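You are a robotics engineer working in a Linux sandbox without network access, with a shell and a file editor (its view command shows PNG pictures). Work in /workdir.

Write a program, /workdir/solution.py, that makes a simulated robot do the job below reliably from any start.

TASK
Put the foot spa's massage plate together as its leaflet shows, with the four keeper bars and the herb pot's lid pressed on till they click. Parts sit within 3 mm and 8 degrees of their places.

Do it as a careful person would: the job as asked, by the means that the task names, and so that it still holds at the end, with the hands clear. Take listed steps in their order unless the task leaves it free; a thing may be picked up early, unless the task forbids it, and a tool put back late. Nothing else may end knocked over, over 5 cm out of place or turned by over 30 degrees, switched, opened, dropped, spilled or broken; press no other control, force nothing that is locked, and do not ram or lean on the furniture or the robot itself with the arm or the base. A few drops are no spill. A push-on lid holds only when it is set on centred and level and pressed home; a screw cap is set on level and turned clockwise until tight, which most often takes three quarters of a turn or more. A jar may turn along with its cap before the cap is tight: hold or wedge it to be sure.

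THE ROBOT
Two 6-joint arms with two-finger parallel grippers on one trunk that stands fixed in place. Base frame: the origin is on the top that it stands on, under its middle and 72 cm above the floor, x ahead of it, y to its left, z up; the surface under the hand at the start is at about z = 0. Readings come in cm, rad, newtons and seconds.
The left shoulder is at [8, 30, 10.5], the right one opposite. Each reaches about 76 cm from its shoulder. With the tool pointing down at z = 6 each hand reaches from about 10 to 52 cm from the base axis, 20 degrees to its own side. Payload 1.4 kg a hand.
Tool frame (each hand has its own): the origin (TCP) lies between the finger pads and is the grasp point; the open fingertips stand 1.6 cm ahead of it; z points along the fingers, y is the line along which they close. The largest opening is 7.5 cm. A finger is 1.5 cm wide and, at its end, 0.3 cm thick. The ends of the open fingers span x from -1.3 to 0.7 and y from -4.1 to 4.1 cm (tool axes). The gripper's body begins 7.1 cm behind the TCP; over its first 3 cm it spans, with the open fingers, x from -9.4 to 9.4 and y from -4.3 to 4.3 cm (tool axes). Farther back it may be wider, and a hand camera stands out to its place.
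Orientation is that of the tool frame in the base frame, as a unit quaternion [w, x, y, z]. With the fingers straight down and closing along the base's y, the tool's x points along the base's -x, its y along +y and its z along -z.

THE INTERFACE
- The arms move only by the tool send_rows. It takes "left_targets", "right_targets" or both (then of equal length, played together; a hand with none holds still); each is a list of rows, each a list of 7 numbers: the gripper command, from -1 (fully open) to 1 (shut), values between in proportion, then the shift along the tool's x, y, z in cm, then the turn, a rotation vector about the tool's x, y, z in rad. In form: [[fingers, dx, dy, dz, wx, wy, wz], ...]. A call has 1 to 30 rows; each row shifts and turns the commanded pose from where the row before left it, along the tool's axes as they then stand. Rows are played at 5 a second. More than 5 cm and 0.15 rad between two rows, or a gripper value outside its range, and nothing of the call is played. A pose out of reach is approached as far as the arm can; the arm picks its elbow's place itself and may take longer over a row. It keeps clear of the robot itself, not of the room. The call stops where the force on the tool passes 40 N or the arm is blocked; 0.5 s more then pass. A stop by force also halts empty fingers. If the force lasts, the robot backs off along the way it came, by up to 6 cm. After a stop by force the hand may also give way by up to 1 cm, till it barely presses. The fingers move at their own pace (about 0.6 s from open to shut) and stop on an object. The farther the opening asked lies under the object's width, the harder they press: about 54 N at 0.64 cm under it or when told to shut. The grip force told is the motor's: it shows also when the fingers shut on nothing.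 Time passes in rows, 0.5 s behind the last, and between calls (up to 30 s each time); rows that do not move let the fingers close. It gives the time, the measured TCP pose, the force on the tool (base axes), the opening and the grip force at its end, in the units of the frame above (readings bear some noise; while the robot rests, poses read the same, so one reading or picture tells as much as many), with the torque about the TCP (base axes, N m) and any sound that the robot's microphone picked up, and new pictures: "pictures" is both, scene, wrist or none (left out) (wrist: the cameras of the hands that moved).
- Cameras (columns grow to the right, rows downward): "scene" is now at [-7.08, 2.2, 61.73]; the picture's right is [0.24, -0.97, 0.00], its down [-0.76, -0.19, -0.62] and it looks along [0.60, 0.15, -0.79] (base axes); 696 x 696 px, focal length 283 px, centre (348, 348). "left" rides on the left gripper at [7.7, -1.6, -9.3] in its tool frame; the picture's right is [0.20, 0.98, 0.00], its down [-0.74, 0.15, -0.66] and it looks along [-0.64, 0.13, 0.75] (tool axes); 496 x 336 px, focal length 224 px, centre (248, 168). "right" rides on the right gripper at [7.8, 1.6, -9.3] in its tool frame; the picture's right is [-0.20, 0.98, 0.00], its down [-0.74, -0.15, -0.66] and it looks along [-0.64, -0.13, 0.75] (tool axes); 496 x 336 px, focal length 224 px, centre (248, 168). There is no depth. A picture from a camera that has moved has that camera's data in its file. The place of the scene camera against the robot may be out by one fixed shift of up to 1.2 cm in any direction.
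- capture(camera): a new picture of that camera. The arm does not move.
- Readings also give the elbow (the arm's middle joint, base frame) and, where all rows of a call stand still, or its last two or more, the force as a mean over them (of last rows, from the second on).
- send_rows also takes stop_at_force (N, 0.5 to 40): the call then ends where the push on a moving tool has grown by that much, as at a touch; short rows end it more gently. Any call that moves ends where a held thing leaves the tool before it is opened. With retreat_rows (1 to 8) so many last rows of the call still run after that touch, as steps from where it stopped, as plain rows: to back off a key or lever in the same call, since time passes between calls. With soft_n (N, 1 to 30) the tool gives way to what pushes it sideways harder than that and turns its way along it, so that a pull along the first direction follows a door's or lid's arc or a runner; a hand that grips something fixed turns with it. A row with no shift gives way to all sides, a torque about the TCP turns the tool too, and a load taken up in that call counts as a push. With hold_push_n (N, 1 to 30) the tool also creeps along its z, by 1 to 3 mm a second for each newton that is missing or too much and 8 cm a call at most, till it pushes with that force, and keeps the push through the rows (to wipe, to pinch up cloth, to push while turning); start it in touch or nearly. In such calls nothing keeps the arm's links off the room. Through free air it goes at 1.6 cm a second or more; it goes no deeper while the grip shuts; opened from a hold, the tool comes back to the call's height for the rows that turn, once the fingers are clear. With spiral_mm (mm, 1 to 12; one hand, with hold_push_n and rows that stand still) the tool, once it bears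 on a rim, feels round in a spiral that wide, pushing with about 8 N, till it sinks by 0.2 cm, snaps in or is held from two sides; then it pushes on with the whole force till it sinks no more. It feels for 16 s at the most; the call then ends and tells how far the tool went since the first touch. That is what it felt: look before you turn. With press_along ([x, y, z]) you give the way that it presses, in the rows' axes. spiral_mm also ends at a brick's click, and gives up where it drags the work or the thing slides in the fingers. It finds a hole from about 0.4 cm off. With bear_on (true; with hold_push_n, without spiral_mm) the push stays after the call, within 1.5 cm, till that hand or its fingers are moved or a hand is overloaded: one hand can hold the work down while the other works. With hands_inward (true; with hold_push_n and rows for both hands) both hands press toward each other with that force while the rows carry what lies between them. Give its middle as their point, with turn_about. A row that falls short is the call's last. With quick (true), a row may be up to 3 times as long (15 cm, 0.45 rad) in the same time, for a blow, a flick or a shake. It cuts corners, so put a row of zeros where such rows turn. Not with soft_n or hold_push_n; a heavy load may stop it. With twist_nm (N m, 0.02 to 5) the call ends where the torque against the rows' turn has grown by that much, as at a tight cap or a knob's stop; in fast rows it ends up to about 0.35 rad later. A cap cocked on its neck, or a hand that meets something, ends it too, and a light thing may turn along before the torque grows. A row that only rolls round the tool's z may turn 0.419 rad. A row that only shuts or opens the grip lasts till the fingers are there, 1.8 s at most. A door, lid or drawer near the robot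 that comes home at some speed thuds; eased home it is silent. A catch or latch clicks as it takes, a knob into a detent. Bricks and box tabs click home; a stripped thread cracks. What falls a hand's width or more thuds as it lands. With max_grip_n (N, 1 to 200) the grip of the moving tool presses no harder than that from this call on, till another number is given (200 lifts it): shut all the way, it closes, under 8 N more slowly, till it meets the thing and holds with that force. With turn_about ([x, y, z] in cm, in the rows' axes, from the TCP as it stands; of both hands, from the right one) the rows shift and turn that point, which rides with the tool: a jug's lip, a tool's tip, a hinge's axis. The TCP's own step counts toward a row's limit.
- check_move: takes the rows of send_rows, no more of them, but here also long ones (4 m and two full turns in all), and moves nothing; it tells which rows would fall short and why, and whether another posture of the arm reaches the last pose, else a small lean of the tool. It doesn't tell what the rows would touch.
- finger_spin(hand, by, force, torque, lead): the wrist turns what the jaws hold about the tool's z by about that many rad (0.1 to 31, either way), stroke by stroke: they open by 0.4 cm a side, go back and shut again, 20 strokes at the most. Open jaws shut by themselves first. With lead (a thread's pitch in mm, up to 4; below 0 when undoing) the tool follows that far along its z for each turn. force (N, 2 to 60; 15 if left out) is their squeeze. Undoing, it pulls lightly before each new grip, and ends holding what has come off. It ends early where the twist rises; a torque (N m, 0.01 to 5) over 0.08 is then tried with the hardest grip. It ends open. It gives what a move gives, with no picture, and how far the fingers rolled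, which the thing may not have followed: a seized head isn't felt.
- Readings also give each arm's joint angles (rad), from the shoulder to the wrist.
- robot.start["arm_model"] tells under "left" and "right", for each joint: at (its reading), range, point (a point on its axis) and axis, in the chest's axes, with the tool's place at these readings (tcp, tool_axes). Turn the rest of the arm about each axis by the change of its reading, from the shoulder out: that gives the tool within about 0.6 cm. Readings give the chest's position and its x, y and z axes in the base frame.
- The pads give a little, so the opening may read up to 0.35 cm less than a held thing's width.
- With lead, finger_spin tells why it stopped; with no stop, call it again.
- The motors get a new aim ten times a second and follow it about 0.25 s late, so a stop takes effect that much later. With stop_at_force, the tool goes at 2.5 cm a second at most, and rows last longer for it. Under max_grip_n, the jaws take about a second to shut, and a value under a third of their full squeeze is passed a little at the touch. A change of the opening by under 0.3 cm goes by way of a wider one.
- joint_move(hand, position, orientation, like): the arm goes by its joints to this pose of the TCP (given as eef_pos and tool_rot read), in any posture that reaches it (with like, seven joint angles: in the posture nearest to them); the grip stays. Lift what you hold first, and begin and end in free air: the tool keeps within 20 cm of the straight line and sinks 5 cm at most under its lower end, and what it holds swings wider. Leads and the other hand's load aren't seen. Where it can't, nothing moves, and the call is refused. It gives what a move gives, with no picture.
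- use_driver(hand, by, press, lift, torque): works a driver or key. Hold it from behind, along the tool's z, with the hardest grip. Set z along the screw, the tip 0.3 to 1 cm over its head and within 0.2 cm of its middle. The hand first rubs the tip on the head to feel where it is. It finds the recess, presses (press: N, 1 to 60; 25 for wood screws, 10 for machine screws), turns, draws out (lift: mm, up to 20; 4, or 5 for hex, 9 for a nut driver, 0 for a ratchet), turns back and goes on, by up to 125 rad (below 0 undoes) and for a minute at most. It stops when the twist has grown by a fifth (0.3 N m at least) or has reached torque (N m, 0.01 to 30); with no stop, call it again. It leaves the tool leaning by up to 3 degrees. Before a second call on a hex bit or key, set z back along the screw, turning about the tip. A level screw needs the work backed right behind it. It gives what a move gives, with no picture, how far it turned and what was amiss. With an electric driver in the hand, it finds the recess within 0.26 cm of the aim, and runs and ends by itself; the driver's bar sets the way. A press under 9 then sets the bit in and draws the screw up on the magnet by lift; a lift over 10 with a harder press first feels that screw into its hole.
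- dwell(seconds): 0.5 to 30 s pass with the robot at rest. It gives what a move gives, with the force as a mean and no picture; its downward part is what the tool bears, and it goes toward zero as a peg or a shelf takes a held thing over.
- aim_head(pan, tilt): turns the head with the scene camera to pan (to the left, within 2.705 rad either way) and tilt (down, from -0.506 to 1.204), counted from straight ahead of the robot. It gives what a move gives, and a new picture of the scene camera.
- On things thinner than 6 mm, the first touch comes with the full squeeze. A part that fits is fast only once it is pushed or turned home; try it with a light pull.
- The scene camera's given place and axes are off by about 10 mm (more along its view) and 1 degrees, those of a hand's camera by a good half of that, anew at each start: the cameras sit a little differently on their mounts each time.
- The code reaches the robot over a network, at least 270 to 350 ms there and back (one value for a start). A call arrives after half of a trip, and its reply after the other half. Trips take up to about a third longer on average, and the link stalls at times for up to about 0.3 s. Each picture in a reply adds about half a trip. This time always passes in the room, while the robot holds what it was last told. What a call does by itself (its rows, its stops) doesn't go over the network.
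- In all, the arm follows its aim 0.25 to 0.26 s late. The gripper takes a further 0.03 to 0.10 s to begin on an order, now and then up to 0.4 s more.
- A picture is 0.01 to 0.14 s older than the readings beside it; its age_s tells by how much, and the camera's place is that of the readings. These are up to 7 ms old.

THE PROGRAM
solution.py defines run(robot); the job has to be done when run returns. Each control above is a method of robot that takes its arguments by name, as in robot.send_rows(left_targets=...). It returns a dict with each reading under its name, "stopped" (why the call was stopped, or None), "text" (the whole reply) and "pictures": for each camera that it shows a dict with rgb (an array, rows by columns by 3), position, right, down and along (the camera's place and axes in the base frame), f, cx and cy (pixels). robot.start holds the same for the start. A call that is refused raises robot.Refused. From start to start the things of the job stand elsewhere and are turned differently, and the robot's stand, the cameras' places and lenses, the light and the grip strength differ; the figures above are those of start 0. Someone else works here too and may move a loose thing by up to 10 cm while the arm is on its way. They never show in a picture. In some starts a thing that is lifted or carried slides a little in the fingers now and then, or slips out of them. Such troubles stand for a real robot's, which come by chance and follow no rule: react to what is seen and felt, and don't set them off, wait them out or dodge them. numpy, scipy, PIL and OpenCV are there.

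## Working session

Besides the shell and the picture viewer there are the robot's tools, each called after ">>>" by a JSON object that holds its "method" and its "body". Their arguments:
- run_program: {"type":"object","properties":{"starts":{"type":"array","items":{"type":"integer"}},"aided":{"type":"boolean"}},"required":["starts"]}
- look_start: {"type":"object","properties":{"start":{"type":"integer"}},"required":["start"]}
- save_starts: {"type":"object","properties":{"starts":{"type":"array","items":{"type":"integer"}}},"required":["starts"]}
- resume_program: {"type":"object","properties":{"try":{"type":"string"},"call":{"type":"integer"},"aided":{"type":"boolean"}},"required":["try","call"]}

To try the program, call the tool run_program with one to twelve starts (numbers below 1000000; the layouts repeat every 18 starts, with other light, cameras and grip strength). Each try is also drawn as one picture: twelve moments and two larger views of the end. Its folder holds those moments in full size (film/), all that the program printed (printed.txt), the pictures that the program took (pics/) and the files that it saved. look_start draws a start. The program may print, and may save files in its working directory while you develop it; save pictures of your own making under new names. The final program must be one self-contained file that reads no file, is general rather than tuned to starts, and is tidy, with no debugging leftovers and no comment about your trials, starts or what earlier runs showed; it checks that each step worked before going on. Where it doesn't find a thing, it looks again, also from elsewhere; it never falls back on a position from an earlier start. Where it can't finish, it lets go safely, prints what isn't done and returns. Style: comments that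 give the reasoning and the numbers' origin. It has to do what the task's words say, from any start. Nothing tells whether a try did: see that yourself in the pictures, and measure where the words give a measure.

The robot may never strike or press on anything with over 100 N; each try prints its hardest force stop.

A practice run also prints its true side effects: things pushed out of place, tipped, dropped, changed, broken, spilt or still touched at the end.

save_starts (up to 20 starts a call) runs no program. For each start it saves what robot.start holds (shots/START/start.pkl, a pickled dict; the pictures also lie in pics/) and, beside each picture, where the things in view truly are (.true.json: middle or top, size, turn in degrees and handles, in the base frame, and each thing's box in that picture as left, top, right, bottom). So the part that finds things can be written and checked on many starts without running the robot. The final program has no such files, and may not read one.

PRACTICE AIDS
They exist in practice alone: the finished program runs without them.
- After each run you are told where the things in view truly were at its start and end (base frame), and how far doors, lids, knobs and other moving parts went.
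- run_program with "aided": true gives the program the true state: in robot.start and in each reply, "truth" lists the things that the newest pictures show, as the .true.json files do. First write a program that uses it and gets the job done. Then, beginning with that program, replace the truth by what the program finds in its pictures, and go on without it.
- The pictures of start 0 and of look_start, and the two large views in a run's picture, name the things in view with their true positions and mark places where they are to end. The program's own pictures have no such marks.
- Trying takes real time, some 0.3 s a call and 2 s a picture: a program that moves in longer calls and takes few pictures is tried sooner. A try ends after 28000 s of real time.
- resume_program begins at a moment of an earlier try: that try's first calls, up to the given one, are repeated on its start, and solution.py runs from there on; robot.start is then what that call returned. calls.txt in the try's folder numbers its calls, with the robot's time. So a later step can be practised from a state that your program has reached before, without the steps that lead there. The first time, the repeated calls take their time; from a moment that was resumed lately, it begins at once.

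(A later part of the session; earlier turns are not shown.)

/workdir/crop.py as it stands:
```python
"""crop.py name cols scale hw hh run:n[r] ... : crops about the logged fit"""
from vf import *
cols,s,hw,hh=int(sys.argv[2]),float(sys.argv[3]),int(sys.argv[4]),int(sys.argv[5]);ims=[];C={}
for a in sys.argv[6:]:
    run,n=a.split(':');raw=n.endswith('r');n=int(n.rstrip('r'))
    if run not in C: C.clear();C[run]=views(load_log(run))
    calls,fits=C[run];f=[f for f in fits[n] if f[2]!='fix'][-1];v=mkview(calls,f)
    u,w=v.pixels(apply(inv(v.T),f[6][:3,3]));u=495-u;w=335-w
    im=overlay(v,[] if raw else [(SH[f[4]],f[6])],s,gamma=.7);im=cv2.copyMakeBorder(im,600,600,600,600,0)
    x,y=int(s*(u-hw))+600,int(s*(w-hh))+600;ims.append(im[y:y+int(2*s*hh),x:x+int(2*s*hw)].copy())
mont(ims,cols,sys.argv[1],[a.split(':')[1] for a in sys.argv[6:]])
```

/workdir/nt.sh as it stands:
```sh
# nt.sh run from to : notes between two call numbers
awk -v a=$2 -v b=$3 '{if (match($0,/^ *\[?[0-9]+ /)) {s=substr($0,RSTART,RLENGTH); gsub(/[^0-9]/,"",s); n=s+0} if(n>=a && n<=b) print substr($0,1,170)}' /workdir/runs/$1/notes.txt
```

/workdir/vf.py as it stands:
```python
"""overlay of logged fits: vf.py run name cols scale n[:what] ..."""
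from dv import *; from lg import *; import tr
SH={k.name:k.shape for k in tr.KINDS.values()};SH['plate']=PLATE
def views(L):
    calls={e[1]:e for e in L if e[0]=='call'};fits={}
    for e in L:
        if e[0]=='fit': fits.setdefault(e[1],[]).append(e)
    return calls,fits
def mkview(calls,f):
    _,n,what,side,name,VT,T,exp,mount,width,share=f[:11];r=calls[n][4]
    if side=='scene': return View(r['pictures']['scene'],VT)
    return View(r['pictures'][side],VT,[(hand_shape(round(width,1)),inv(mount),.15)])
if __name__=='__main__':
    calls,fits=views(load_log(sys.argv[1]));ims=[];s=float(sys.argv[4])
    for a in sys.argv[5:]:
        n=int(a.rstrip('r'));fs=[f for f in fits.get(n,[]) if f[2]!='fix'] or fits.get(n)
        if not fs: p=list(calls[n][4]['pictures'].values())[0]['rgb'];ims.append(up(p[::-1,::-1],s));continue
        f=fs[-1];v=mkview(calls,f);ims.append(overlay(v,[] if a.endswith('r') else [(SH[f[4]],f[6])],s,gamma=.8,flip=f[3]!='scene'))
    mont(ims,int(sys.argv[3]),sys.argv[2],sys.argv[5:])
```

>>> {"method": "run_program", "body": {"starts": [0,14,7,8,9,10,11,12], "aided": true}}

```text
start 0: the program ran to its end; ended at 1095 s after 431 calls; force stops 0; side effects: none; picture: runs/014_start0/film.png
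truly, at the start (base frame, cm): ribbed brown roller middle [51.4, 33.5, 2.6], turned -90.0 degrees; ribbed brown roller middle [39.4, -11.5, 2.6], turned -90.0 degrees; knobbed orange roller middle [51.4, -11.5, 2.6], turned -90.0 degrees; knobbed orange roller middle [39.4, 33.5, 2.6], turned -90.0 degrees; fluted teal roller middle [45.4, 33.5, 2.6], turned -90.0 degrees; fluted teal roller middle [45.4, -11.5, 2.6], turned -90.0 degrees; pumice disc middle [66.7, 36.8, 1.7], turned 164.0 degrees; herb pot middle [30.5, -12.8, 2.3], turned -177.0 degrees; keeper bar middle [10.2, 6.8, 0.6], turned -171.0 degrees; keeper bar middle [23.9, 40.4, 1.3], turned 78.0 degrees; keeper bar middle [17.1, -13.1, 1.1], turned -60.0 degrees; keeper bar middle [16.0, 27.6, 0.6], turned -29.0 degrees; herb pot lid middle [25.3, 32.3, 1.7], turned 133.0 degrees; green t-shirt middle [33.9, -31.0, 2.6]; folded child's t-shirt middle [59.0, -34.0, 3.1], turned -89.0 degrees; massage plate middle [45.3, 11.0, 2.8], turned -90.0 degrees
truly, at the end (base frame, cm): ribbed brown roller middle [40.3, 19.1, 3.3], turned -90.0 degrees; ribbed brown roller middle [40.3, 3.0, 3.3], turned -90.0 degrees; knobbed orange roller middle [45.4, 2.9, 3.3], turned -90.0 degrees; knobbed orange roller middle [45.4, 18.9, 3.3], turned 90.0 degrees; fluted teal roller middle [50.4, 18.9, 3.3], turned 90.0 degrees; fluted teal roller middle [50.4, 3.0, 3.3], turned -90.0 degrees; pumice disc middle [41.4, 11.0, 3.2], turned -64.0 degrees; herb pot middle [49.3, 10.9, 2.9], turned -149.0 degrees; keeper bar middle [45.3, -0.5, 4.5], turned 90.0 degrees; keeper bar middle [45.3, 22.5, 4.5], turned 90.0 degrees; keeper bar middle [45.3, 15.5, 4.5], turned 90.0 degrees; keeper bar middle [45.3, 6.5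, 4.5], turned 90.0 degrees; herb pot lid middle [49.3, 10.9, 4.6], turned 90.0 degrees; yellow t-shirt middle [34.6, 55.4, 3.0]; green t-shirt middle [33.9, -31.0, 2.6]
truly, parts that move: flat batteries drawer slides from 0 (shut) to 90 (open) mm: 0 at the start, 0 to 0 on the way, 0 at the end
[323] trouble: no pumice disc was found
[431] done: all parts are in place, and the bars and the lid clicked

start 14: the program ran to its end; ended at 975 s after 393 calls; force stops 0; side effects: none; picture: runs/014_start14/film.png
truly, at the start (base frame, cm): ribbed brown roller middle [51.4, 23.5, 2.6], turned -90.0 degrees; ribbed brown roller middle [39.4, -21.5, 2.6], turned -90.0 degrees; knobbed orange roller middle [51.4, -21.5, 2.6], turned -90.0 degrees; knobbed orange roller middle [39.4, 23.5, 2.6], turned -90.0 degrees; fluted teal roller middle [45.4, 23.5, 2.6], turned -90.0 degrees; fluted teal roller middle [45.4, -21.5, 2.6], turned -90.0 degrees; pumice disc middle [16.0, -13.5, 1.7], turned -106.0 degrees; herb pot middle [25.0, -6.7, 2.3], turned -79.0 degrees; keeper bar middle [31.5, -18.5, 1.5], turned 3.0 degrees; keeper bar middle [27.6, 22.3, 1.5], turned 171.0 degrees; keeper bar middle [25.5, -18.5, 1.5], turned -3.0 degrees; keeper bar middle [18.4, 21.1, 0.6], turned -168.0 degrees; herb pot lid middle [8.2, -8.8, 0.8], turned 108.0 degrees; green t-shirt middle [33.9, -41.0, 2.6]; yellow t-shirt middle [34.6, 45.4, 3.0]; folded child's t-shirt middle [59.0, -44.0, 3.1], turned -89.0 degrees
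truly, at the end (base frame, cm): ribbed brown roller middle [40.4, 9.0, 3.3], turned -90.0 degrees; ribbed brown roller middle [40.3, -7.0, 3.3], turned -90.0 degrees; knobbed orange roller middle [45.4, -7.0, 3.3], turned 90.0 degrees; knobbed orange roller middle [45.4, 9.0, 3.3], turned -90.0 degrees; fluted teal roller middle [50.4, 9.1, 3.3], turned -90.0 degrees; fluted teal roller middle [50.4, -7.1, 3.3], turned -90.0 degrees; pumice disc middle [41.4, 1.0, 3.2], turned -89.0 degrees; herb pot middle [49.4, 1.0, 2.9], turned -48.0 degrees; keeper bar middle [45.4, -3.5, 4.5], turned -91.0 degrees; keeper bar middle [45.4, 12.5, 4.5], turned -90.0 degrees; keeper bar middle [45.4, -10.5, 4.5], turned -91.0 degrees; keeper bar middle [45.4, 5.5, 4.5], turned -90.0 degrees; herb pot lid middle [49.4, 1.0, 4.6], turned -60.0 degrees; yellow t-shirt middle [34.6, 45.4, 3.0]; green t-shirt middle [33.9, -41.0, 2.6]; folded child's t-shirt middle [59.0, -44.0, 3.1], turned -89.0 degrees
[333] the pumice disc did not go in; lifting it for another try
[393] done: all parts are in place, and the bars and the lid clicked

start 7: the program ran to its end; ended at 974 s after 390 calls; force stops 0; side effects: none; picture: runs/014_start7/film.png
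truly, at the start (base frame, cm): ribbed brown roller middle [51.4, 3.5, 2.6], turned -90.0 degrees; ribbed brown roller middle [39.4, -41.5, 2.6], turned -90.0 degrees; knobbed orange roller middle [51.4, -41.5, 2.6], turned -90.0 degrees; knobbed orange roller middle [39.4, 3.5, 2.6], turned -90.0 degrees; fluted teal roller middle [45.4, 3.5, 2.6], turned -90.0 degrees; fluted teal roller middle [45.4, -41.5, 2.6], turned -90.0 degrees; pumice disc middle [23.5, -29.3, 2.6], turned 127.0 degrees; herb pot middle [31.2, -20.0, 2.3], turned 113.0 degrees; keeper bar middle [17.6, -13.4, 1.1], turned 84.0 degrees; keeper bar middle [28.0, 2.5, 1.5], turned 139.0 degrees; keeper bar middle [13.4, -0.9, 0.6], turned -156.0 degrees; herb pot lid middle [14.9, -20.9, 0.8], turned -127.0 degrees; yellow t-shirt middle [34.6, 25.4, 3.0]; massage plate middle [45.3, -19.0, 2.8], turned -90.0 degrees; massage work board middle [38.5, -19.0, 1.4], turned -90.0 degrees; massage leaflet middle [67.0, -19.0, 13.3], turned -90.0 degrees
truly, at the end (base frame, cm): ribbed brown roller middle [40.4, -11.1, 3.3], turned 90.0 degrees; ribbed brown roller middle [40.3, -27.1, 3.3], turned 91.0 degrees; knobbed orange roller middle [45.4, -27.0, 3.3], turned 90.0 degrees; knobbed orange roller middle [45.4, -11.1, 3.3], turned -90.0 degrees; fluted teal roller middle [50.4, -11.0, 3.3], turned -90.0 degrees; fluted teal roller middle [50.4, -26.9, 3.3], turned -89.0 degrees; pumice disc middle [41.4, -19.1, 3.2], turned 95.0 degrees; herb pot middle [49.4, -19.0, 2.9], turned -82.0 degrees; keeper bar middle [45.3, -14.5, 4.5], turned 90.0 degrees; keeper bar middle [45.3, -23.5, 4.5], turned 90.0 degrees; keeper bar middle [45.3, -30.5, 4.5], turned -89.0 degrees; keeper bar middle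 [45.3, -7.5, 4.5], turned 90.0 degrees; herb pot lid middle [49.4, -19.0, 4.6], turned -1.0 degrees; green t-shirt middle [33.9, -61.0, 2.6]; yellow t-shirt middle [34.6, 25.4, 3.0]; massage work board middle [38.5, -19.0, 1.4], turned -90.0 degrees
truly, parts that move: flat batteries drawer slides from 0 (shut) to 90 (open) mm: 0 at the start, 0 to 0 on the way, 0 at the end
[179] trouble: the keeper bar is not where it was seen
[390] done: all parts are in place, and the bars and the lid clicked

start 8: the program ran to its end; ended at 1857 s after 756 calls; force stops 0; side effects: none; picture: runs/014_start8/film.png
truly, at the start (base frame, cm): ribbed brown roller middle [51.4, 23.5, 2.6], turned -90.0 degrees; ribbed brown roller middle [39.4, -21.5, 2.6], turned -90.0 degrees; knobbed orange roller middle [51.4, -21.5, 2.6], turned -90.0 degrees; knobbed orange roller middle [39.4, 23.5, 2.6], turned -90.0 degrees; fluted teal roller middle [45.4, 23.5, 2.6], turned -90.0 degrees; fluted teal roller middle [45.4, -21.5, 2.6], turned -90.0 degrees; pumice disc middle [31.0, 17.8, 2.6], turned -118.0 degrees; herb pot middle [24.8, -4.2, 2.3], turned -35.0 degrees; keeper bar middle [31.5, -18.5, 1.5], turned 3.0 degrees; keeper bar middle [19.9, 18.2, 0.6], turned -2.0 degrees; keeper bar middle [23.4, -16.7, 1.5], turned 176.0 degrees; keeper bar middle [25.5, 20.5, 1.5], turned 2.0 degrees; herb pot lid middle [20.8, 2.8, 1.4], turned 12.0 degrees; green t-shirt middle [33.9, -41.0, 2.6]; yellow t-shirt middle [34.6, 45.4, 3.0]; folded child's t-shirt middle [59.0, -44.0, 3.1], turned -89.0 degrees
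truly, at the end (base frame, cm): ribbed brown roller middle [40.4, 8.9, 3.3], turned -89.0 degrees; ribbed brown roller middle [40.5, -7.1, 3.3], turned -90.0 degrees; knobbed orange roller middle [45.5, -7.1, 3.3], turned 90.0 degrees; knobbed orange roller middle [45.4, 9.0, 3.3], turned -90.0 degrees; fluted teal roller middle [50.4, 9.0, 3.3], turned -89.0 degrees; fluted teal roller middle [50.5, -7.1, 3.3], turned -90.0 degrees; pumice disc middle [41.5, 0.9, 3.2], turned 44.0 degrees; herb pot middle [49.5, 1.0, 2.9], turned -4.0 degrees; keeper bar middle [45.5, -3.6, 4.5], turned -90.0 degrees; keeper bar middle [45.4, 5.4, 4.5], turned 91.0 degrees; keeper bar middle [45.5, -10.6, 4.5], turned 90.0 degrees; keeper bar middle [45.4, 12.4, 4.5], turned 90.0 degrees; herb pot lid middle [49.5, 1.0, 4.6], turned -59.0 degrees; yellow t-shirt middle [34.6, 45.4, 3.0]; green t-shirt middle [33.9, -41.0, 2.6]
[326] the pumice disc did not go in; lifting it for another try
[336] the pumice disc did not go in; lifting it for another try
[419] the pumice disc did not go in; lifting it for another try
[449] the pumice disc did not go in; lifting it for another try
[462] the pumice disc did not go in; lifting it for another try
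[474] the pumice disc did not go in; lifting it for another try
[525] the pumice disc did not go in; lifting it for another try
[560] the pumice disc did not go in; lifting it for another try
[591] the pumice disc did not go in; lifting it for another try
[602] the pumice disc did not go in; lifting it for another try
[655] the pumice disc did not go in; lifting it for another try
[663] the pumice disc did not go in; lifting it for another try
[756] done: all parts are in place, and the bars and the lid clicked

start 9: the program ran to its end; ended at 813 s after 294 calls; force stops 0; side effects: none; picture: runs/014_start9/film.png
truly, at the start (base frame, cm): ribbed brown roller middle [51.4, 13.5, 2.6], turned -90.0 degrees; ribbed brown roller middle [39.4, -31.5, 2.6], turned -90.0 degrees; knobbed orange roller middle [51.4, -31.5, 2.6], turned -90.0 degrees; knobbed orange roller middle [39.4, 13.5, 2.6], turned -90.0 degrees; fluted teal roller middle [45.4, 13.5, 2.6], turned -90.0 degrees; fluted teal roller middle [45.4, -31.5, 2.6], turned -90.0 degrees; pumice disc middle [14.7, -19.5, 1.7], turned 174.0 degrees; herb pot middle [20.0, -26.8, 1.9], turned -3.0 degrees; keeper bar middle [29.1, -31.6, 1.5], turned 178.0 degrees; keeper bar middle [15.0, 2.1, 0.6], turned -43.0 degrees; keeper bar middle [24.3, -32.6, 1.5], turned 2.0 degrees; keeper bar middle [25.9, 3.6, 1.5], turned -163.0 degrees; herb pot lid middle [16.8, -12.6, 0.8], turned 35.0 degrees; yellow t-shirt middle [34.6, 35.4, 3.0]; massage plate middle [45.3, -9.0, 2.8], turned -90.0 degrees; massage work board middle [38.5, -9.0, 1.4], turned -90.0 degrees
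truly, at the end (base frame, cm): ribbed brown roller middle [40.3, -0.9, 3.3], turned 89.0 degrees; ribbed brown roller middle [40.3, -17.0, 3.3], turned -89.0 degrees; knobbed orange roller middle [45.3, -17.0, 3.3], turned 89.0 degrees; knobbed orange roller middle [45.3, -0.9, 3.3], turned -90.0 degrees; fluted teal roller middle [50.4, -0.9, 3.3], turned -90.0 degrees; fluted teal roller middle [45.0, -26.3, 2.4], turned 180.0 degrees; pumice disc middle [14.7, -19.5, 1.7], turned 174.0 degrees; herb pot middle [19.9, -26.8, 1.9], turned -3.0 degrees; keeper bar middle [29.1, -31.6, 1.5], turned 178.0 degrees; keeper bar middle [15.0, 2.1, 0.6], turned -43.0 degrees; keeper bar middle [24.3, -32.6, 1.5], turned 2.0 degrees; keeper bar middle [25.9, 3.6, 1.5], turned -164.0 degrees; herb pot lid middle [16.8, -12.6, 0.8], turned 35.0 degrees; green t-shirt middle [33.9, -51.0, 2.6]; yellow t-shirt middle [34.6, 35.4, 3.0]; folded child's t-shirt middle [59.0, -54.0, 3.1], turned -89.0 degrees
[83] the orange roller did not go in; lifting it for another try
[139] trouble: the teal roller slipped out of the fingers
[174] trouble: the fingers missed the teal roller
[187] trouble: the fingers met something beside the teal roller
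[198] trouble: the fingers missed the teal roller
[210] trouble: the fingers missed the teal roller
[223] trouble: the fingers missed the teal roller
[265] trouble: no teal roller was found
[279] trouble: the fingers missed the teal roller
[293] trouble: the fingers met something beside the teal roller
[294] not done: 1 x teal roller, 4 x keeper bar, 1 x herb pot, 1 x pumice disc, 1 x herb pot lid

start 10: the program ran to its end; ended at 927 s after 377 calls; force stops 0; side effects: none; picture: runs/014_start10/film.png
truly, at the start (base frame, cm): ribbed brown roller middle [51.4, 23.5, 2.6], turned -90.0 degrees; ribbed brown roller middle [39.4, -21.5, 2.6], turned -90.0 degrees; knobbed orange roller middle [51.4, -21.5, 2.6], turned -90.0 degrees; knobbed orange roller middle [39.4, 23.5, 2.6], turned -90.0 degrees; fluted teal roller middle [45.4, 23.5, 2.6], turned -90.0 degrees; fluted teal roller middle [45.4, -21.5, 2.6], turned -90.0 degrees; pumice disc middle [20.2, 16.3, 2.3], turned -25.0 degrees; herb pot middle [32.8, -2.5, 2.3], turned -175.0 degrees; keeper bar middle [18.1, -5.7, 1.2], turned 102.0 degrees; keeper bar middle [19.5, 4.8, 1.2], turned -60.0 degrees; keeper bar middle [20.1, -13.4, 1.3], turned 59.0 degrees; keeper bar middle [28.5, 23.5, 1.5], turned 169.0 degrees; herb pot lid middle [14.4, -23.2, 0.8], turned 90.0 degrees; green t-shirt middle [33.9, -41.0, 2.6]; yellow t-shirt middle [34.6, 45.4, 3.0]; folded child's t-shirt middle [59.0, -44.0, 3.1], turned -89.0 degrees
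truly, at the end (base frame, cm): ribbed brown roller middle [40.4, 8.9, 3.3], turned 90.0 degrees; ribbed brown roller middle [40.3, -7.0, 3.3], turned -91.0 degrees; knobbed orange roller middle [45.4, -7.1, 3.3], turned 90.0 degrees; knobbed orange roller middle [45.4, 9.0, 3.3], turned -90.0 degrees; fluted teal roller middle [50.4, 8.9, 3.3], turned 90.0 degrees; fluted teal roller middle [50.4, -7.1, 3.3], turned 90.0 degrees; pumice disc middle [41.4, 0.9, 3.2], turned 48.0 degrees; herb pot middle [49.4, 0.9, 2.9], turned 172.0 degrees; keeper bar middle [45.3, -10.6, 4.5], turned 90.0 degrees; keeper bar middle [45.4, 12.4, 4.5], turned 90.0 degrees; keeper bar middle [45.3, -3.6, 4.5], turned -90.0 degrees; keeper bar middle [45.4, 5.4, 4.5], turned -90.0 degrees; herb pot lid middle [49.4, 0.9, 4.6], turned 45.0 degrees; yellow t-shirt middle [34.6, 45.4, 3.0]; green t-shirt middle [33.9, -41.0, 2.6]
[267] trouble: the pumice disc is not where it was seen
[316] the herb pot lid did not go in; lifting it for another try
[329] the herb pot lid did not go in; lifting it for another try
[341] the herb pot lid did not go in; lifting it for another try
[377] done: all parts are in place, and the bars and the lid clicked

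start 11: the program ran to its end; ended at 902 s after 345 calls; force stops 0; side effects: none; picture: runs/014_start11/film.png
truly, at the start (base frame, cm): ribbed brown roller middle [51.4, 13.5, 2.6], turned -90.0 degrees; ribbed brown roller middle [39.4, -31.5, 2.6], turned -90.0 degrees; knobbed orange roller middle [51.4, -31.5, 2.6], turned -90.0 degrees; knobbed orange roller middle [39.4, 13.5, 2.6], turned -90.0 degrees; fluted teal roller middle [45.4, 13.5, 2.6], turned -90.0 degrees; fluted teal roller middle [45.4, -31.5, 2.6], turned -90.0 degrees; pumice disc middle [24.8, 19.0, 2.6], turned 104.0 degrees; herb pot middle [17.5, 13.0, 1.4], turned 50.0 degrees; keeper bar middle [26.0, -34.4, 1.5], turned -40.0 degrees; keeper bar middle [22.8, -7.9, 1.5], turned 76.0 degrees; keeper bar middle [20.7, -21.4, 1.4], turned 128.0 degrees; keeper bar middle [19.8, 1.1, 1.3], turned -95.0 degrees; herb pot lid middle [24.1, 10.5, 1.7], turned 58.0 degrees; yellow t-shirt middle [34.6, 35.4, 3.0]; massage plate middle [45.3, -9.0, 2.8], turned -90.0 degrees; massage work board middle [38.5, -9.0, 1.4], turned -90.0 degrees
truly, at the end (base frame, cm): ribbed brown roller middle [40.4, -1.0, 3.3], turned -90.0 degrees; ribbed brown roller middle [40.4, -17.0, 3.3], turned -90.0 degrees; knobbed orange roller middle [45.3, -17.0, 3.3], turned -90.0 degrees; knobbed orange roller middle [45.4, -0.9, 3.3], turned -90.0 degrees; fluted teal roller middle [50.4, -0.9, 3.3], turned 90.0 degrees; fluted teal roller middle [50.4, -16.9, 3.3], turned 90.0 degrees; pumice disc middle [41.4, -9.0, 3.2], turned -148.0 degrees; herb pot middle [49.4, -8.9, 2.9], turned -4.0 degrees; keeper bar middle [45.3, -13.5, 4.5], turned -90.0 degrees; keeper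 bar middle [45.3, 2.5, 4.5], turned 90.0 degrees; keeper bar middle [45.3, -4.5, 4.5], turned 90.0 degrees; keeper bar middle [45.3, -20.5, 4.5], turned 90.0 degrees; herb pot lid middle [49.4, -8.9, 4.6], turned 14.0 degrees; green t-shirt middle [34.0, -51.0, 2.4]; yellow t-shirt middle [34.6, 35.4, 3.0]; folded child's t-shirt middle [59.0, -54.0, 3.1], turned -89.0 degrees
[345] done: all parts are in place, and the bars and the lid clicked

start 12: the program ran to its end; ended at 1088 s after 410 calls; force stops 0; side effects: none; picture: runs/014_start12/film.png
truly, at the start (base frame, cm): ribbed brown roller middle [46.4, 18.5, 2.6], turned -90.0 degrees; ribbed brown roller middle [34.4, -26.5, 2.6], turned -90.0 degrees; knobbed orange roller middle [46.4, -26.5, 2.6], turned -90.0 degrees; knobbed orange roller middle [34.4, 18.5, 2.6], turned -90.0 degrees; fluted teal roller middle [40.4, 18.5, 2.6], turned -90.0 degrees; fluted teal roller middle [40.4, -26.5, 2.6], turned -90.0 degrees; pumice disc middle [45.4, 26.7, 2.2], turned 156.0 degrees; herb pot middle [19.2, 4.2, 2.3], turned -87.0 degrees; keeper bar middle [11.4, -8.3, 0.6], turned -152.0 degrees; keeper bar middle [26.5, 15.5, 1.5], turned -2.0 degrees; keeper bar middle [40.0, -34.0, 1.1], turned -80.0 degrees; keeper bar middle [10.6, 15.6, 0.6], turned -164.0 degrees; herb pot lid middle [28.8, -24.0, 1.7], turned -161.0 degrees; yellow t-shirt middle [29.6, 40.4, 3.0]; green t-shirt middle [28.9, -46.0, 2.6]; folded child's t-shirt middle [54.0, -49.0, 3.1], turned -89.0 degrees
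truly, at the end (base frame, cm): ribbed brown roller middle [35.4, 4.1, 3.3], turned -90.0 degrees; ribbed brown roller middle [35.3, -12.1, 3.3], turned -89.0 degrees; knobbed orange roller middle [40.4, -12.0, 3.3], turned 90.0 degrees; knobbed orange roller middle [40.4, 4.0, 3.3], turned -90.0 degrees; fluted teal roller middle [45.3, 4.0, 3.3], turned -90.0 degrees; fluted teal roller middle [45.4, -12.0, 3.3], turned 90.0 degrees; pumice disc middle [36.4, -4.0, 3.2], turned -16.0 degrees; herb pot middle [44.3, -3.9, 2.9], turned -133.0 degrees; keeper bar middle [40.3, -8.5, 4.5], turned 90.0 degrees; keeper bar middle [40.3, 7.5, 4.5], turned 90.0 degrees; keeper bar middle [40.3, -15.5, 4.5], turned -90.0 degrees; keeper bar middle [40.3, 0.5, 4.5], turned 89.0 degrees; herb pot lid middle [44.3, -3.9, 4.6], turned 105.0 degrees; green t-shirt middle [28.9, -46.0, 2.6]; yellow t-shirt middle [29.6, 40.4, 3.0]; folded child's t-shirt middle [54.0, -49.0, 3.1], turned -89.0 degrees
[195] trouble: the keeper bar is not where it was seen
[228] trouble: the keeper bar is not where it was seen
[235] trouble: the keeper bar is not where it was seen
[250] trouble: no hand can get a grip on the keeper bar
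[269] trouble: no hand can get a grip on the keeper bar
[311] trouble: no keeper bar was found
[410] done: all parts are in place, and the bars and the lid clicked
```

```bash
cd /workdir; bash nt.sh 014_start8 305 480 | grep -v "settled\|sunk\|>>" | cut -c1-125 | head -90
```

```text
   307 fix l 0.79/457 (-1.0 -0.5 0.5 | -0.0 -0.2 -0.1)
   307 sight pumice disc 0.81/72 (-1.2 -2.4 -8.1 | 0.9 0.5 0.0)[41.2 1.0 2.5]
308 t773 TAKE pumice disc left [41.2 1.0 2.5] tilt 14 pitch 9 side 5 roll 40 gap 1.2 
   width 3.86
   315 fix l 0.87/507 (-0.8 -0.6 -0.8 | -0.0 -0.0 -0.3)
   315 hand 0.94/87 (-1.6 0.6 -1.5 | -0.4 1.2 0.1)
   320 fix l 0.83/470 (1.2 1.3 0.6 | 0.0 -0.1 0.2)
   320 hand 0.90/87 (-0.0 0.0 0.1 | 0.2 -0.1 -0.0)
  324 lower [41.2 1.4 3.2] tilt 15 pitch 14 side -1 roll 10 (0.3 -0.7 17.8 | 0.0 -0.0 -0.2)
   lowered in 2 (-1.7 0.1 3.9 | -0.2 -0.1 -0.1) [-0.7, 1.2, 18.2] FAILED
   329 fix l 0.82/416 (-0.6 -0.4 0.1 | -0.0 -0.2 -0.2)
   329 hand 0.99/87 (-0.0 0.1 0.0 | -0.2 -0.0 0.1)
   332 fix l 0.82/408 (-0.2 0.2 -0.6 | -0.0 0.1 0.0)
   332 hand 0.97/86 (0.1 -0.1 -0.2 | 1.2 -0.1 -0.3)
  334 lower [41.2 1.4 3.2] tilt 15 pitch 14 side 0 roll 19 (-0.0 -0.2 16.5 | -0.1 -0.0 -0.1)
   lowered in 2 (-1.2 1.7 4.2 | -0.4 -0.5 -0.1) [-1.0, 0.9, 16.7] FAILED
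   339 fix l 0.83/432 (0.6 1.3 -0.2 | -0.1 -0.1 0.1)
   339 hand 0.97/88 (0.1 0.1 -0.2 | -0.9 0.1 0.2)
   342 fix l 0.81/394 (-1.2 -1.8 0.7 | 0.0 -0.1 -0.3)
   342 hand 0.89/88 (-0.2 -0.0 0.6 | 0.5 0.4 -0.1)
  346 lower [41.2 1.4 3.2] tilt 16 pitch 14 side 1 roll 19 (-0.2 0.1 17.0 | -0.1 -0.1 -0.1)
   lowered in 1 (1.7 -2.0 0.9 | -0.5 -0.5 -0.2) [-0.1, -0.8, 2.2] True
   351 fix l 0.81/584 (0.2 0.9 -1.3 | -0.0 0.2 0.1)
   351 check 0.92/74 (1.8 -1.8 -5.2 | 3.1 3.5 -0.0) NO
   354 fix l 0.80/468 (-0.6 -0.4 0.6 | -0.1 -0.1 -0.2)
   354 sight pumice disc 0.83/72 (-0.2 -1.4 -7.6 | 0.9 0.7 0.0)[41.3 1.0 2.5]
355 t878 TAKE pumice disc left [41.3 1.0 2.5] tilt 14 pitch 10 side 5 roll 38 gap 1.2 
   width 4.1
   362 fix l 0.86/506 (-0.1 0.4 -0.8 | -0.1 0.1 -0.1)
   362 hand 0.96/90 (-1.6 0.6 -1.5 | -0.5 1.1 0.1)
   367 fix l 0.83/477 (0.4 0.5 0.2 | 0.1 -0.1 0.1)
   367 hand 0.93/89 (0.0 0.0 -0.0 | 0.5 -0.3 -0.1)
  370 lower [41.2 1.4 3.2] tilt 15 pitch 14 side -2 roll 9 (-0.2 -0.3 16.7 | 0.0 -0.3 -0.2)
   lowered in 1 (2.3 0.5 -2.0 | -0.1 -0.6 0.1) [-3.7, 3.0, -0.1] True
   375 fix l 0.82/643 (-1.0 -1.0 -0.4 | -0.0 0.0 -0.1)
   375 check 0.91/74 (2.2 -1.8 -5.0 | 2.2 3.5 -0.0) NO
   378 fix l 0.79/475 (-0.8 -0.4 0.3 | 0.0 -0.1 -0.2)
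   378 sight pumice disc 0.83/72 (-0.7 -4.4 -4.9 | 0.5 0.8 0.0)[41.3 1.0 2.5]
379 t934 TAKE pumice disc left [41.3 1.0 2.5] tilt 14 pitch 9 side 5 roll 39 gap 1.2 
   width 4.08
   387 fix l 0.85/501 (-0.3 0.4 -0.6 | 0.0 0.1 -0.1)
   387 hand 0.98/92 (-2.0 0.6 -1.3 | -0.4 1.2 0.1)
   390 fix l 0.81/468 (-0.4 -0.8 0.3 | -0.0 -0.0 -0.0)
   390 hand 0.89/92 (-0.1 -0.0 0.3 | 0.5 -0.2 -0.1)
  393 lower [41.2 1.4 3.2] tilt 15 pitch 14 side -1 roll 10 (-0.0 -0.1 18.2 | 0.1 -0.2 -0.1)
   lowered in 2 (2.5 -1.5 -3.3 | -0.5 -0.7 -0.0) [0.5, -0.2, 1.2] True
   399 fix l 0.80/639 (-0.5 -0.2 -0.3 | -0.0 -0.0 0.0)
   399 check 0.90/74 (1.6 -1.3 -5.0 | 2.8 3.5 0.0) NO
   402 fix l 0.80/476 (-0.3 0.4 0.2 | -0.0 -0.1 -0.0)
   402 sight pumice disc 0.79/71 (-1.6 -1.6 -3.2 | 0.8 1.0 0.0)[41.3 1.0 2.6]
403 t990 TAKE pumice disc left [41.3 1.0 2.6] tilt 14 pitch 9 side 5 roll 38 gap 1.2 
   width 4.03
   410 fix l 0.86/504 (0.3 1.3 -0.6 | 0.0 -0.0 -0.0)
   410 hand 0.91/85 (-1.0 0.5 -1.1 | -0.5 1.1 0.1)
   413 fix l 0.82/481 (-1.1 -1.4 -0.3 | 0.0 0.0 -0.3)
   413 hand 0.85/85 (-0.1 0.0 0.3 | 0.7 -0.2 -0.2)
  417 lower [41.2 1.4 3.2] tilt 15 pitch 14 side -2 roll 9 (-1.0 1.6 12.1 | 0.2 0.2 -0.0)
   lowered in 2 (-2.6 2.4 2.8 | 0.3 -0.1 -0.0) [0.2, -0.5, 9.9] FAILED
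   422 fix l 0.84/450 (0.8 1.5 0.2 | -0.1 -0.2 0.2)
   422 hand 0.95/84 (0.7 0.0 -0.2 | 0.3 -8.2 -0.1)
422 t1037 SET_DOWN
   424 fix l 0.73/428 (-0.4 0.5 0.0 | 0.1 0.1 0.0)
   433 fix l 0.75/561 (-0.1 0.9 -0.1 | 0.1 0.1 0.1)
   433 sight pumice disc 0.76/108 (-4.9 1.2 -0.7 | 0.0 -0.4 0.0)[25.7 1.3 2.5]
434 t1079 TAKE pumice disc left [25.7 1.3 2.5] tilt 14 pitch 12 side -11 roll -26 gap 1.2 
   width 3.95
   441 fix l 0.83/370 (0.3 0.9 0.4 | 0.1 -0.2 0.2)
   441 hand 0.94/77 (-2.6 0.5 5.4 | 0.1 1.7 -0.0)
   443 fix l 0.82/368 (-0.7 -0.5 -0.8 | 0.1 -0.1 -0.0)
   443 hand 0.93/76 (-0.0 0.1 0.0 | 0.3 -0.0 -0.1)
   447 fix l 0.81/328 (-0.1 0.1 1.0 | -0.2 -0.1 -0.0)
   447 hand 0.94/76 (-0.1 -0.0 0.4 | 0.7 0.3 -0.2)
  447 lower [41.2 1.4 3.2] tilt 16 pitch 14 side 3 roll 28 (0.2 -0.3 15.8 | -0.3 0.9 -0.0)
   lowered in 2 (-3.5 0.5 4.3 | -0.6 0.1 -0.3) [-0.7, 0.9, 16.4] FAILED
   452 fix l 0.83/409 (0.2 1.5 0.4 | -0.1 -0.1 0.1)
   452 hand 0.95/74 (0.1 0.0 -0.0 | -1.0 -2.7 0.2)
   456 fix l 0.81/353 (-1.1 -1.8 -0.4 | -0.1 -0.1 -0.2)
   456 hand 0.86/74 (0.1 -0.1 0.2 | 0.3 0.4 -0.1)
  460 lower [41.2 1.4 3.2] tilt 14 pitch 12 side 2 roll 28 (0.5 -0.1 17.8 | -0.0 -0.1 -0.1)
   lowered in 2 (-0.9 1.0 4.4 | -0.4 -0.6 -0.1) [-0.3, 1.5, 16.2] FAILED
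   465 fix l 0.82/385 (0.7 1.5 0.1 | -0.1 -0.2 0.2)
   465 hand 0.97/74 (-0.0 0.1 -0.2 | -0.6 -0.4 0.1)
   469 fix l 0.83/353 (-1.6 -2.0 -0.5 | 0.1 0.0 -0.3)
   469 hand 0.92/74 (-0.1 -0.1 0.4 | 0.8 0.6 -0.2)
  472 lower [41.2 1.4 3.2] tilt 14 pitch 12 side 2 roll 28 (-0.2 -0.4 19.0 | -0.3 -0.1 -0.1)
   lowered in 2 (-1.3 0.8 3.7 | -0.4 -0.1 0.0) [0.1, -0.2, 17.5] FAILED
475 t1173 SET_DOWN
   477 fix l 0.85/421 (1.1 0.5 -0.1 | -0.2 -0.0 0.0)
```

```bash
cd /workdir && python3 crop.py a 4 3.6 52 52 014_start8:351r 014_start8:351 014_start8:354 014_start8:433 014_start8:342r 014_start8:342 014_start8:456 014_start8:441; bash nt.sh 014_start8 285 307 | grep -v "settled\|sunk\|>>\|fix" | cut -c1-125; grep -h "check" runs/01[34]_start*/notes.txt | awk '{print $3,$4,$5,$6,$11}' | sort -k4 -g | awk 'NR<=14 || NR>115' | tr '\n' ';'
```

```text
   287 sight pumice disc 0.86/72 (-0.4 -3.2 -6.3 | 0.8 0.9 -0.0)[41.3 1.0 2.6]
288 t725 TAKE pumice disc left [41.3 1.0 2.6] tilt 14 pitch 9 side 6 roll 42 gap 1.2 
   width 3.9
   295 hand 0.94/85 (-1.1 0.5 -1.7 | -0.4 1.3 0.1)
   298 hand 0.94/86 (-0.1 0.0 0.2 | 0.4 -0.2 -0.1)
  299 lower [41.2 1.4 3.2] tilt 15 pitch 14 side -1 roll 10 (0.0 0.1 18.4 | -0.4 -0.2 0.0)
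   lowered in 1 (1.9 -1.4 1.3 | -0.6 -0.4 -0.1) [0.2, -0.1, 1.2] True
   304 check 0.90/74 (1.4 -1.9 -5.3 | 2.1 4.1 -0.0) NO
   307 sight pumice disc 0.81/72 (-1.2 -2.4 -8.1 | 0.9 0.5 0.0)[41.2 1.0 2.5]
0.91/74 (1.7 -2.1 -5.6 NO;0.90/74 (1.4 -1.9 -5.3 NO;0.92/74 (1.8 -1.8 -5.2 NO;0.89/73 (0.0 -1.5 -5.1 NO;0.89/74 (2.0 -2.1 -5.1 NO;0.90/74 (1.6 -1.3 -5.0 NO;0.91/74 (2.2 -1.8 -5.0 NO;0.95/74 (1.9 0.1 -5.0 NO;0.88/73 (0.8 1.9 -4.9 NO;0.91/74 (1.8 -2.0 -4.8 NO;0.95/74 (1.8 0.4 -4.8 NO;0.86/76 (1.1 -2.0 -4.7 NO;0.92/74 (1.4 0.2 -4.7 NO;0.95/75 (1.1 -0.2 -4.7 NO;0.99/72 (0.8 0.8 -0.1 True;0.78/49 (0.1 1.2 -0.0 True;0.79/75 (0.9 0.4 -0.0 True;0.88/81 (0.7 -0.7 -0.0 True;0.89/112 (-0.4 -0.5 0.0 True;0.93/28 (-1.8 -1.5 0.0 True;0.99/75 (0.9 1.6 -0.0 True;1.00/39 (-0.4 0.3 0.0 True;1.00/40 (-0.3 0.1 0.0 True;0.81/81 (0.5 -1.3 0.1 True;0.97/109 (-1.0 0.4 0.1 True;0.97/80 (0.8 0.3 0.2 True;0.94/49 (-0.2 0.2 0.3 True;0.95/73 (0.9 -0.5 0.4 True;0.98/49 (0.2 0.3 0.4 True;0.92/49 (0.4 0.2 0.6 True;0.84/88 (1.8 1.2 0.7 True;0.91/120 (0.1 1.0 0.7 True;0.88/119 (0.2 1.1 0.8 True;0.96/113 (-1.4 0.0 0.9 True;1.00/34 (-1.9 -0.9 1.0 True;0.90/72 (0.0 -1.1 1.2 True;0.87/120 (0.8 1.4 1.5 True;0.82/123 (-0.3 0.6 1.6 True;0.98/49 (0.2 0.3 1.6 True;0.85/124 (0.4 0.7 1.7 True;0.90/113 (-1.3 -0.6 1.8 True;0.95/117 (0.6 2.2 2.0 True;0.92/117 (0.9 1.0 2.1 True;0.79/106 (1.8 -2.2 5.9 NO;
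```

View /workdir/v/a.png

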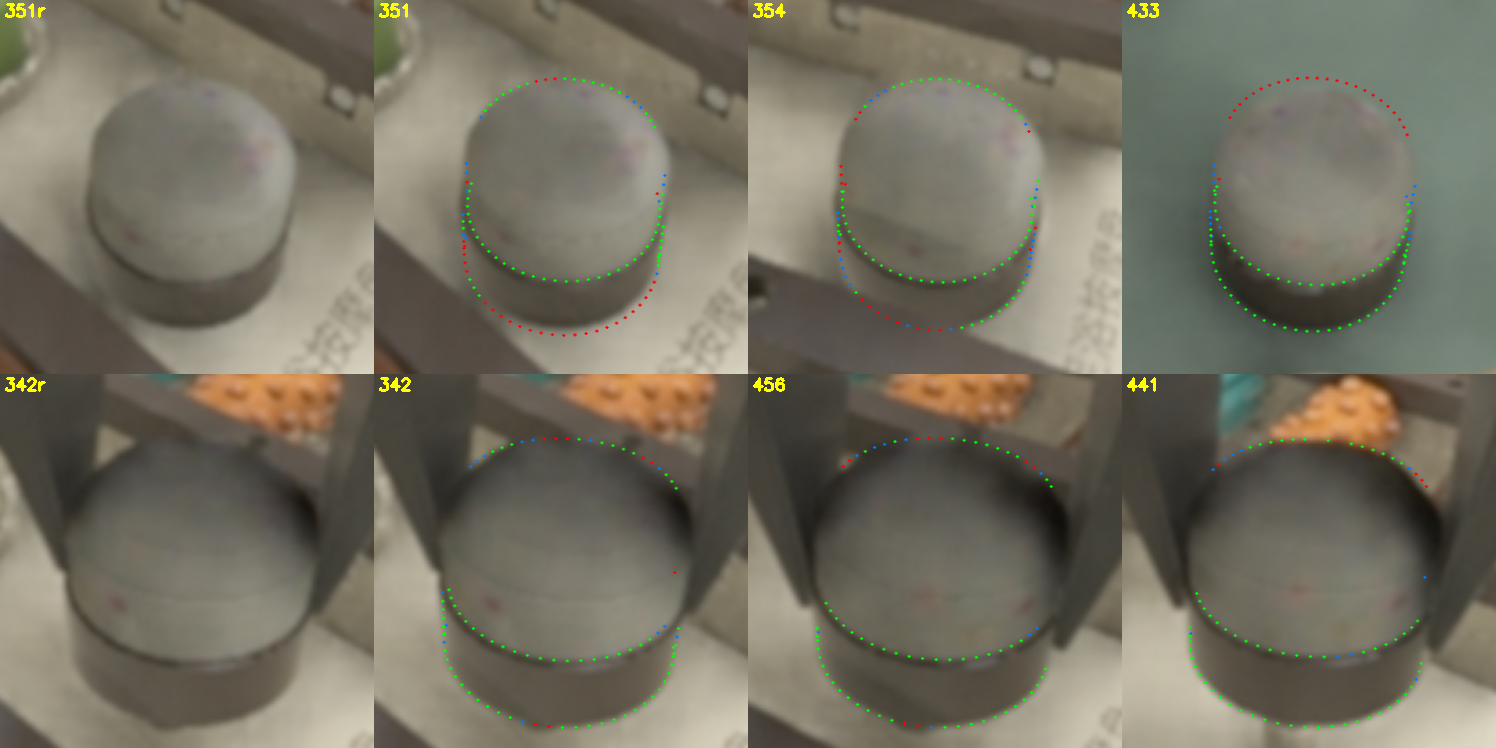

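```bash
cd /workdir; wc -l src/*.py; cat solution.py | head; cat dev.py
```

```text
    70 src/a_geo.py
   316 src/b_fit.py
   185 src/c_shapes.py
    77 src/d_chain.py
    55 src/e_body.py
   155 src/f_room.py
   201 src/g_arm.py
    52 src/h_plan.py
   106 src/i_survey.py
   307 src/j_bench.py
   488 src/k_job.py
  2012 total
import sys; sys.path.insert(0,'/workdir')
from dev import run
import os; os.environ["OMP_NUM_THREADS"]="1"; os.environ["OPENBLAS_NUM_THREADS"]="1"
import sys,pickle,time,traceback,shutil; sys.path.insert(0,'/workdir')
import sol
from sol import *
cv2.setNumThreads(1)
SPY=[None];F=[None]
def say(*a):
    if F[0] is None: F[0]=open('notes.txt','w')
    print(*a,file=F[0],flush=True)
class Spy:
    def __init__(s,robot): s.r=robot;s.start=robot.start;s.Refused=robot.Refused;s.f=open('log.pk','wb');s.n=0;s.last=robot.start;s.dump(('start',robot.start));s.truth=robot.start.get('truth');s.t=0;SPY[0]=s
    def dump(s,x): pickle.dump(x,s.f);s.f.flush()
    def __getattr__(s,name):
        def call(**kw):
            try: r=getattr(s.r,name)(**kw)
            except s.Refused as e: say('  REFUSED',name,e);raise
            s.n+=1;s.dump(('call',s.n,name,kw,r));s.last=r;s.t=r.get('t',s.t)
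            if r.get('truth'): s.truth=r['truth']
            extra=[f'{k}: {v}' for k,v in r.items() if k in('heard','stopped') and v]
            extra+=[l[:160] for l in r['text'].split('\n') if 'out of reach' in l or 'fall short' in l]
            if extra: say(f'    [{s.n} t{s.t}]',*extra)
            return r
        return call
def tw(e): return '('+' '.join(f'{x:.1f}' for x in e[:3]*10)+' | '+' '.join(f'{x:.1f}' for x in e[3:]/DEG)+')'
def at(T): return '['+' '.join(f'{x:.1f}' for x in T[:3,3])+']'
def posture(arm,T):
    q=arm.body.angles_for(T);return f'tilt {np.arccos(min(1,-T[2,2]))/DEG:.0f} pitch {180-q[1:4].sum()/DEG:.0f} side {q[4]/DEG-90:.0f} roll {q[5]/DEG:.0f}'
LAST=[]
_refine=sol.refine
def refine(view,shape,T,expected,*a,**k):
    f=_refine(view,shape,T,expected,*a,**k);f.shape=shape;f.exp=expected;LAST.append(f);return f
sol.refine=refine
def name_of(shape): return 'keeper bar' if shape is BAR_ON_SIDE else next((k.name for k in STEPS if k.shape is shape),'plate')
def logfit(what,arm,view,fit,VT=None):
    s=SPY[0];s.dump(('fit',s.n,what,arm.side,name_of(getattr(fit,'shape',None)),view.T if VT is None else VT,fit.T,getattr(fit,'exp',fit.T),arm.mount,arm.width,fit.share))
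def wrap(cls,name,static=False):
    def deco(f):
        old=getattr(cls,name)
        def new(*a,**k): return f(old,*a,**k)
        setattr(cls,name,staticmethod(new) if static else new)
    return deco
def best(): return max(LAST,key=lambda f:f.share,default=Fit(np.eye(4),0,0,None))
def nearest(T): return min(LAST,key=lambda f:norm(twist_between(f.T,T)*[1,1,.1,3,3,3]),default=Fit(T,0,0,None))
@wrap(Bench,'fix')
def _(old,self,arm,view,model):
    LAST.clear();before=arm.tool;VT=view.T;ok=old(self,arm,view,model);f=best();logfit('fix',arm,view,f,VT)
    say(f'   {SPY[0].n} fix {arm.side[0]} {f.share:.2f}/{f.count}',tw(twist_between(before,arm.tool)) if ok else 'NO');return ok
ARM=[None]
@wrap(Bench,'look')
def _(old,self,arm): ARM[0]=arm;return old(self,arm)
@wrap(Bench,'sight')
def _(old,self,arm,part,view):
    LAST.clear();before=part.T;ok=old(self,arm,part,view);f=nearest(part.T) if ok else best();logfit('sight',arm,view,f)
    say(f'   {SPY[0].n} sight {part.kind.name} {f.share:.2f}/{f.count}',(tw(twist_between(before,part.kind.like(part.T,before)))+at(part.T)+('' if part.upright else ' NOT UPRIGHT')) if ok else 'NO');return ok
@wrap(Bench,'find_in_hand',True)
def _(old,arm,view,*a):
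    LAST.clear();before=arm.hold;ok=old(arm,view,*a);f=nearest(arm.tool@arm.hold) if ok else best();logfit('hand',arm,view,f)
    say(f'   {SPY[0].n} hand {f.share:.2f}/{f.count}',tw(twist_between(before,arm.load.kind.like(arm.hold,before))) if ok else 'NO');return ok
@wrap(Bench,'shows_seated')
def _(old,self,view,seat,*a):
    LAST.clear();ok=old(self,view,seat,*a);f=best();logfit('check',ARM[0],view,f)
    say(f'   {SPY[0].n} check {f.share:.2f}/{f.count}',tw(twist_between(seat.kind.like(seat.T,f.T),f.T)),ok or 'NO');return ok
@wrap(Bench,'spot')
def _(old,self,*a,**k):
    n=len(self.loose);old(self,*a,**k);say(f'  {SPY[0].n} spot',*[p.kind.name.split()[-1 if p.kind in(BAR,POT,LID) else 0]+at(p.T) for p in self.loose[n:]],'| missing',*[k.name for k in STEPS if self.missing(k)>0])
@wrap(Arm,'settle')
def _(old,self,T,*a,**k):
    n=SPY[0].n;old(self,T,*a,**k);say(f'   settled in {SPY[0].n-n}',tw(twist_between(T,self.tool)))
@wrap(Arm,'sink')
def _(old,self,T):
    n=SPY[0].n;old(self,T);say(f'   sunk in {SPY[0].n-n}',tw(twist_between(T,self.tool)))
@wrap(Job,'take')
def _(old,self,arm,part,T):
    say(f'{SPY[0].n} t{SPY[0].t:.0f} TAKE {part.kind.name} {arm.side} {at(part.T)}',posture(arm,T),f'gap {arm.opening-part.kind.width:.1f}',('at %.1f'%((inv(T)@part.T)[0,3]))*(part.kind is BAR));old(self,arm,part,T);say(f'   width {arm.width}')
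@wrap(Job,'lower',True)
def _(old,arm,kind,T):
    n=SPY[0].n;say(f'  {n} lower {at(T@arm.hold if arm.load else T)}',posture(arm,T),tw(twist_between(T,arm.tool)));ok=old(arm,kind,T)
    say(f'   lowered in {SPY[0].n-n}',tw(twist_between(T,arm.tool)),SPY[0].last.get(arm.side+'_force'),ok or 'FAILED');return ok
for nm in('set_down','roll','press','recover','search','calibrate'):
    def mk(nm):
        @wrap(Job,nm)
        def _(old,self,*a,**k):
            if nm!='calibrate' or len(a[0].body.sightings)<3: say(f'{SPY[0].n} t{SPY[0].t:.0f} {nm.upper()}')
            return old(self,*a,**k)
    mk(nm)
def _print(*a): say(f'{SPY[0].n} t{SPY[0].t:.0f} >>',*a);print(f'[{SPY[0].n}]',*a)
sol.print=_print
def run(robot):
    shutil.copy('/workdir/sol.py','sol_used.py')
    t=time.process_time()
    try: sol.run(Spy(robot))
    except Exception: say(traceback.format_exc());print(traceback.format_exc()[-500:])
    say('cpu',time.process_time()-t,'t',SPY[0].t)
```

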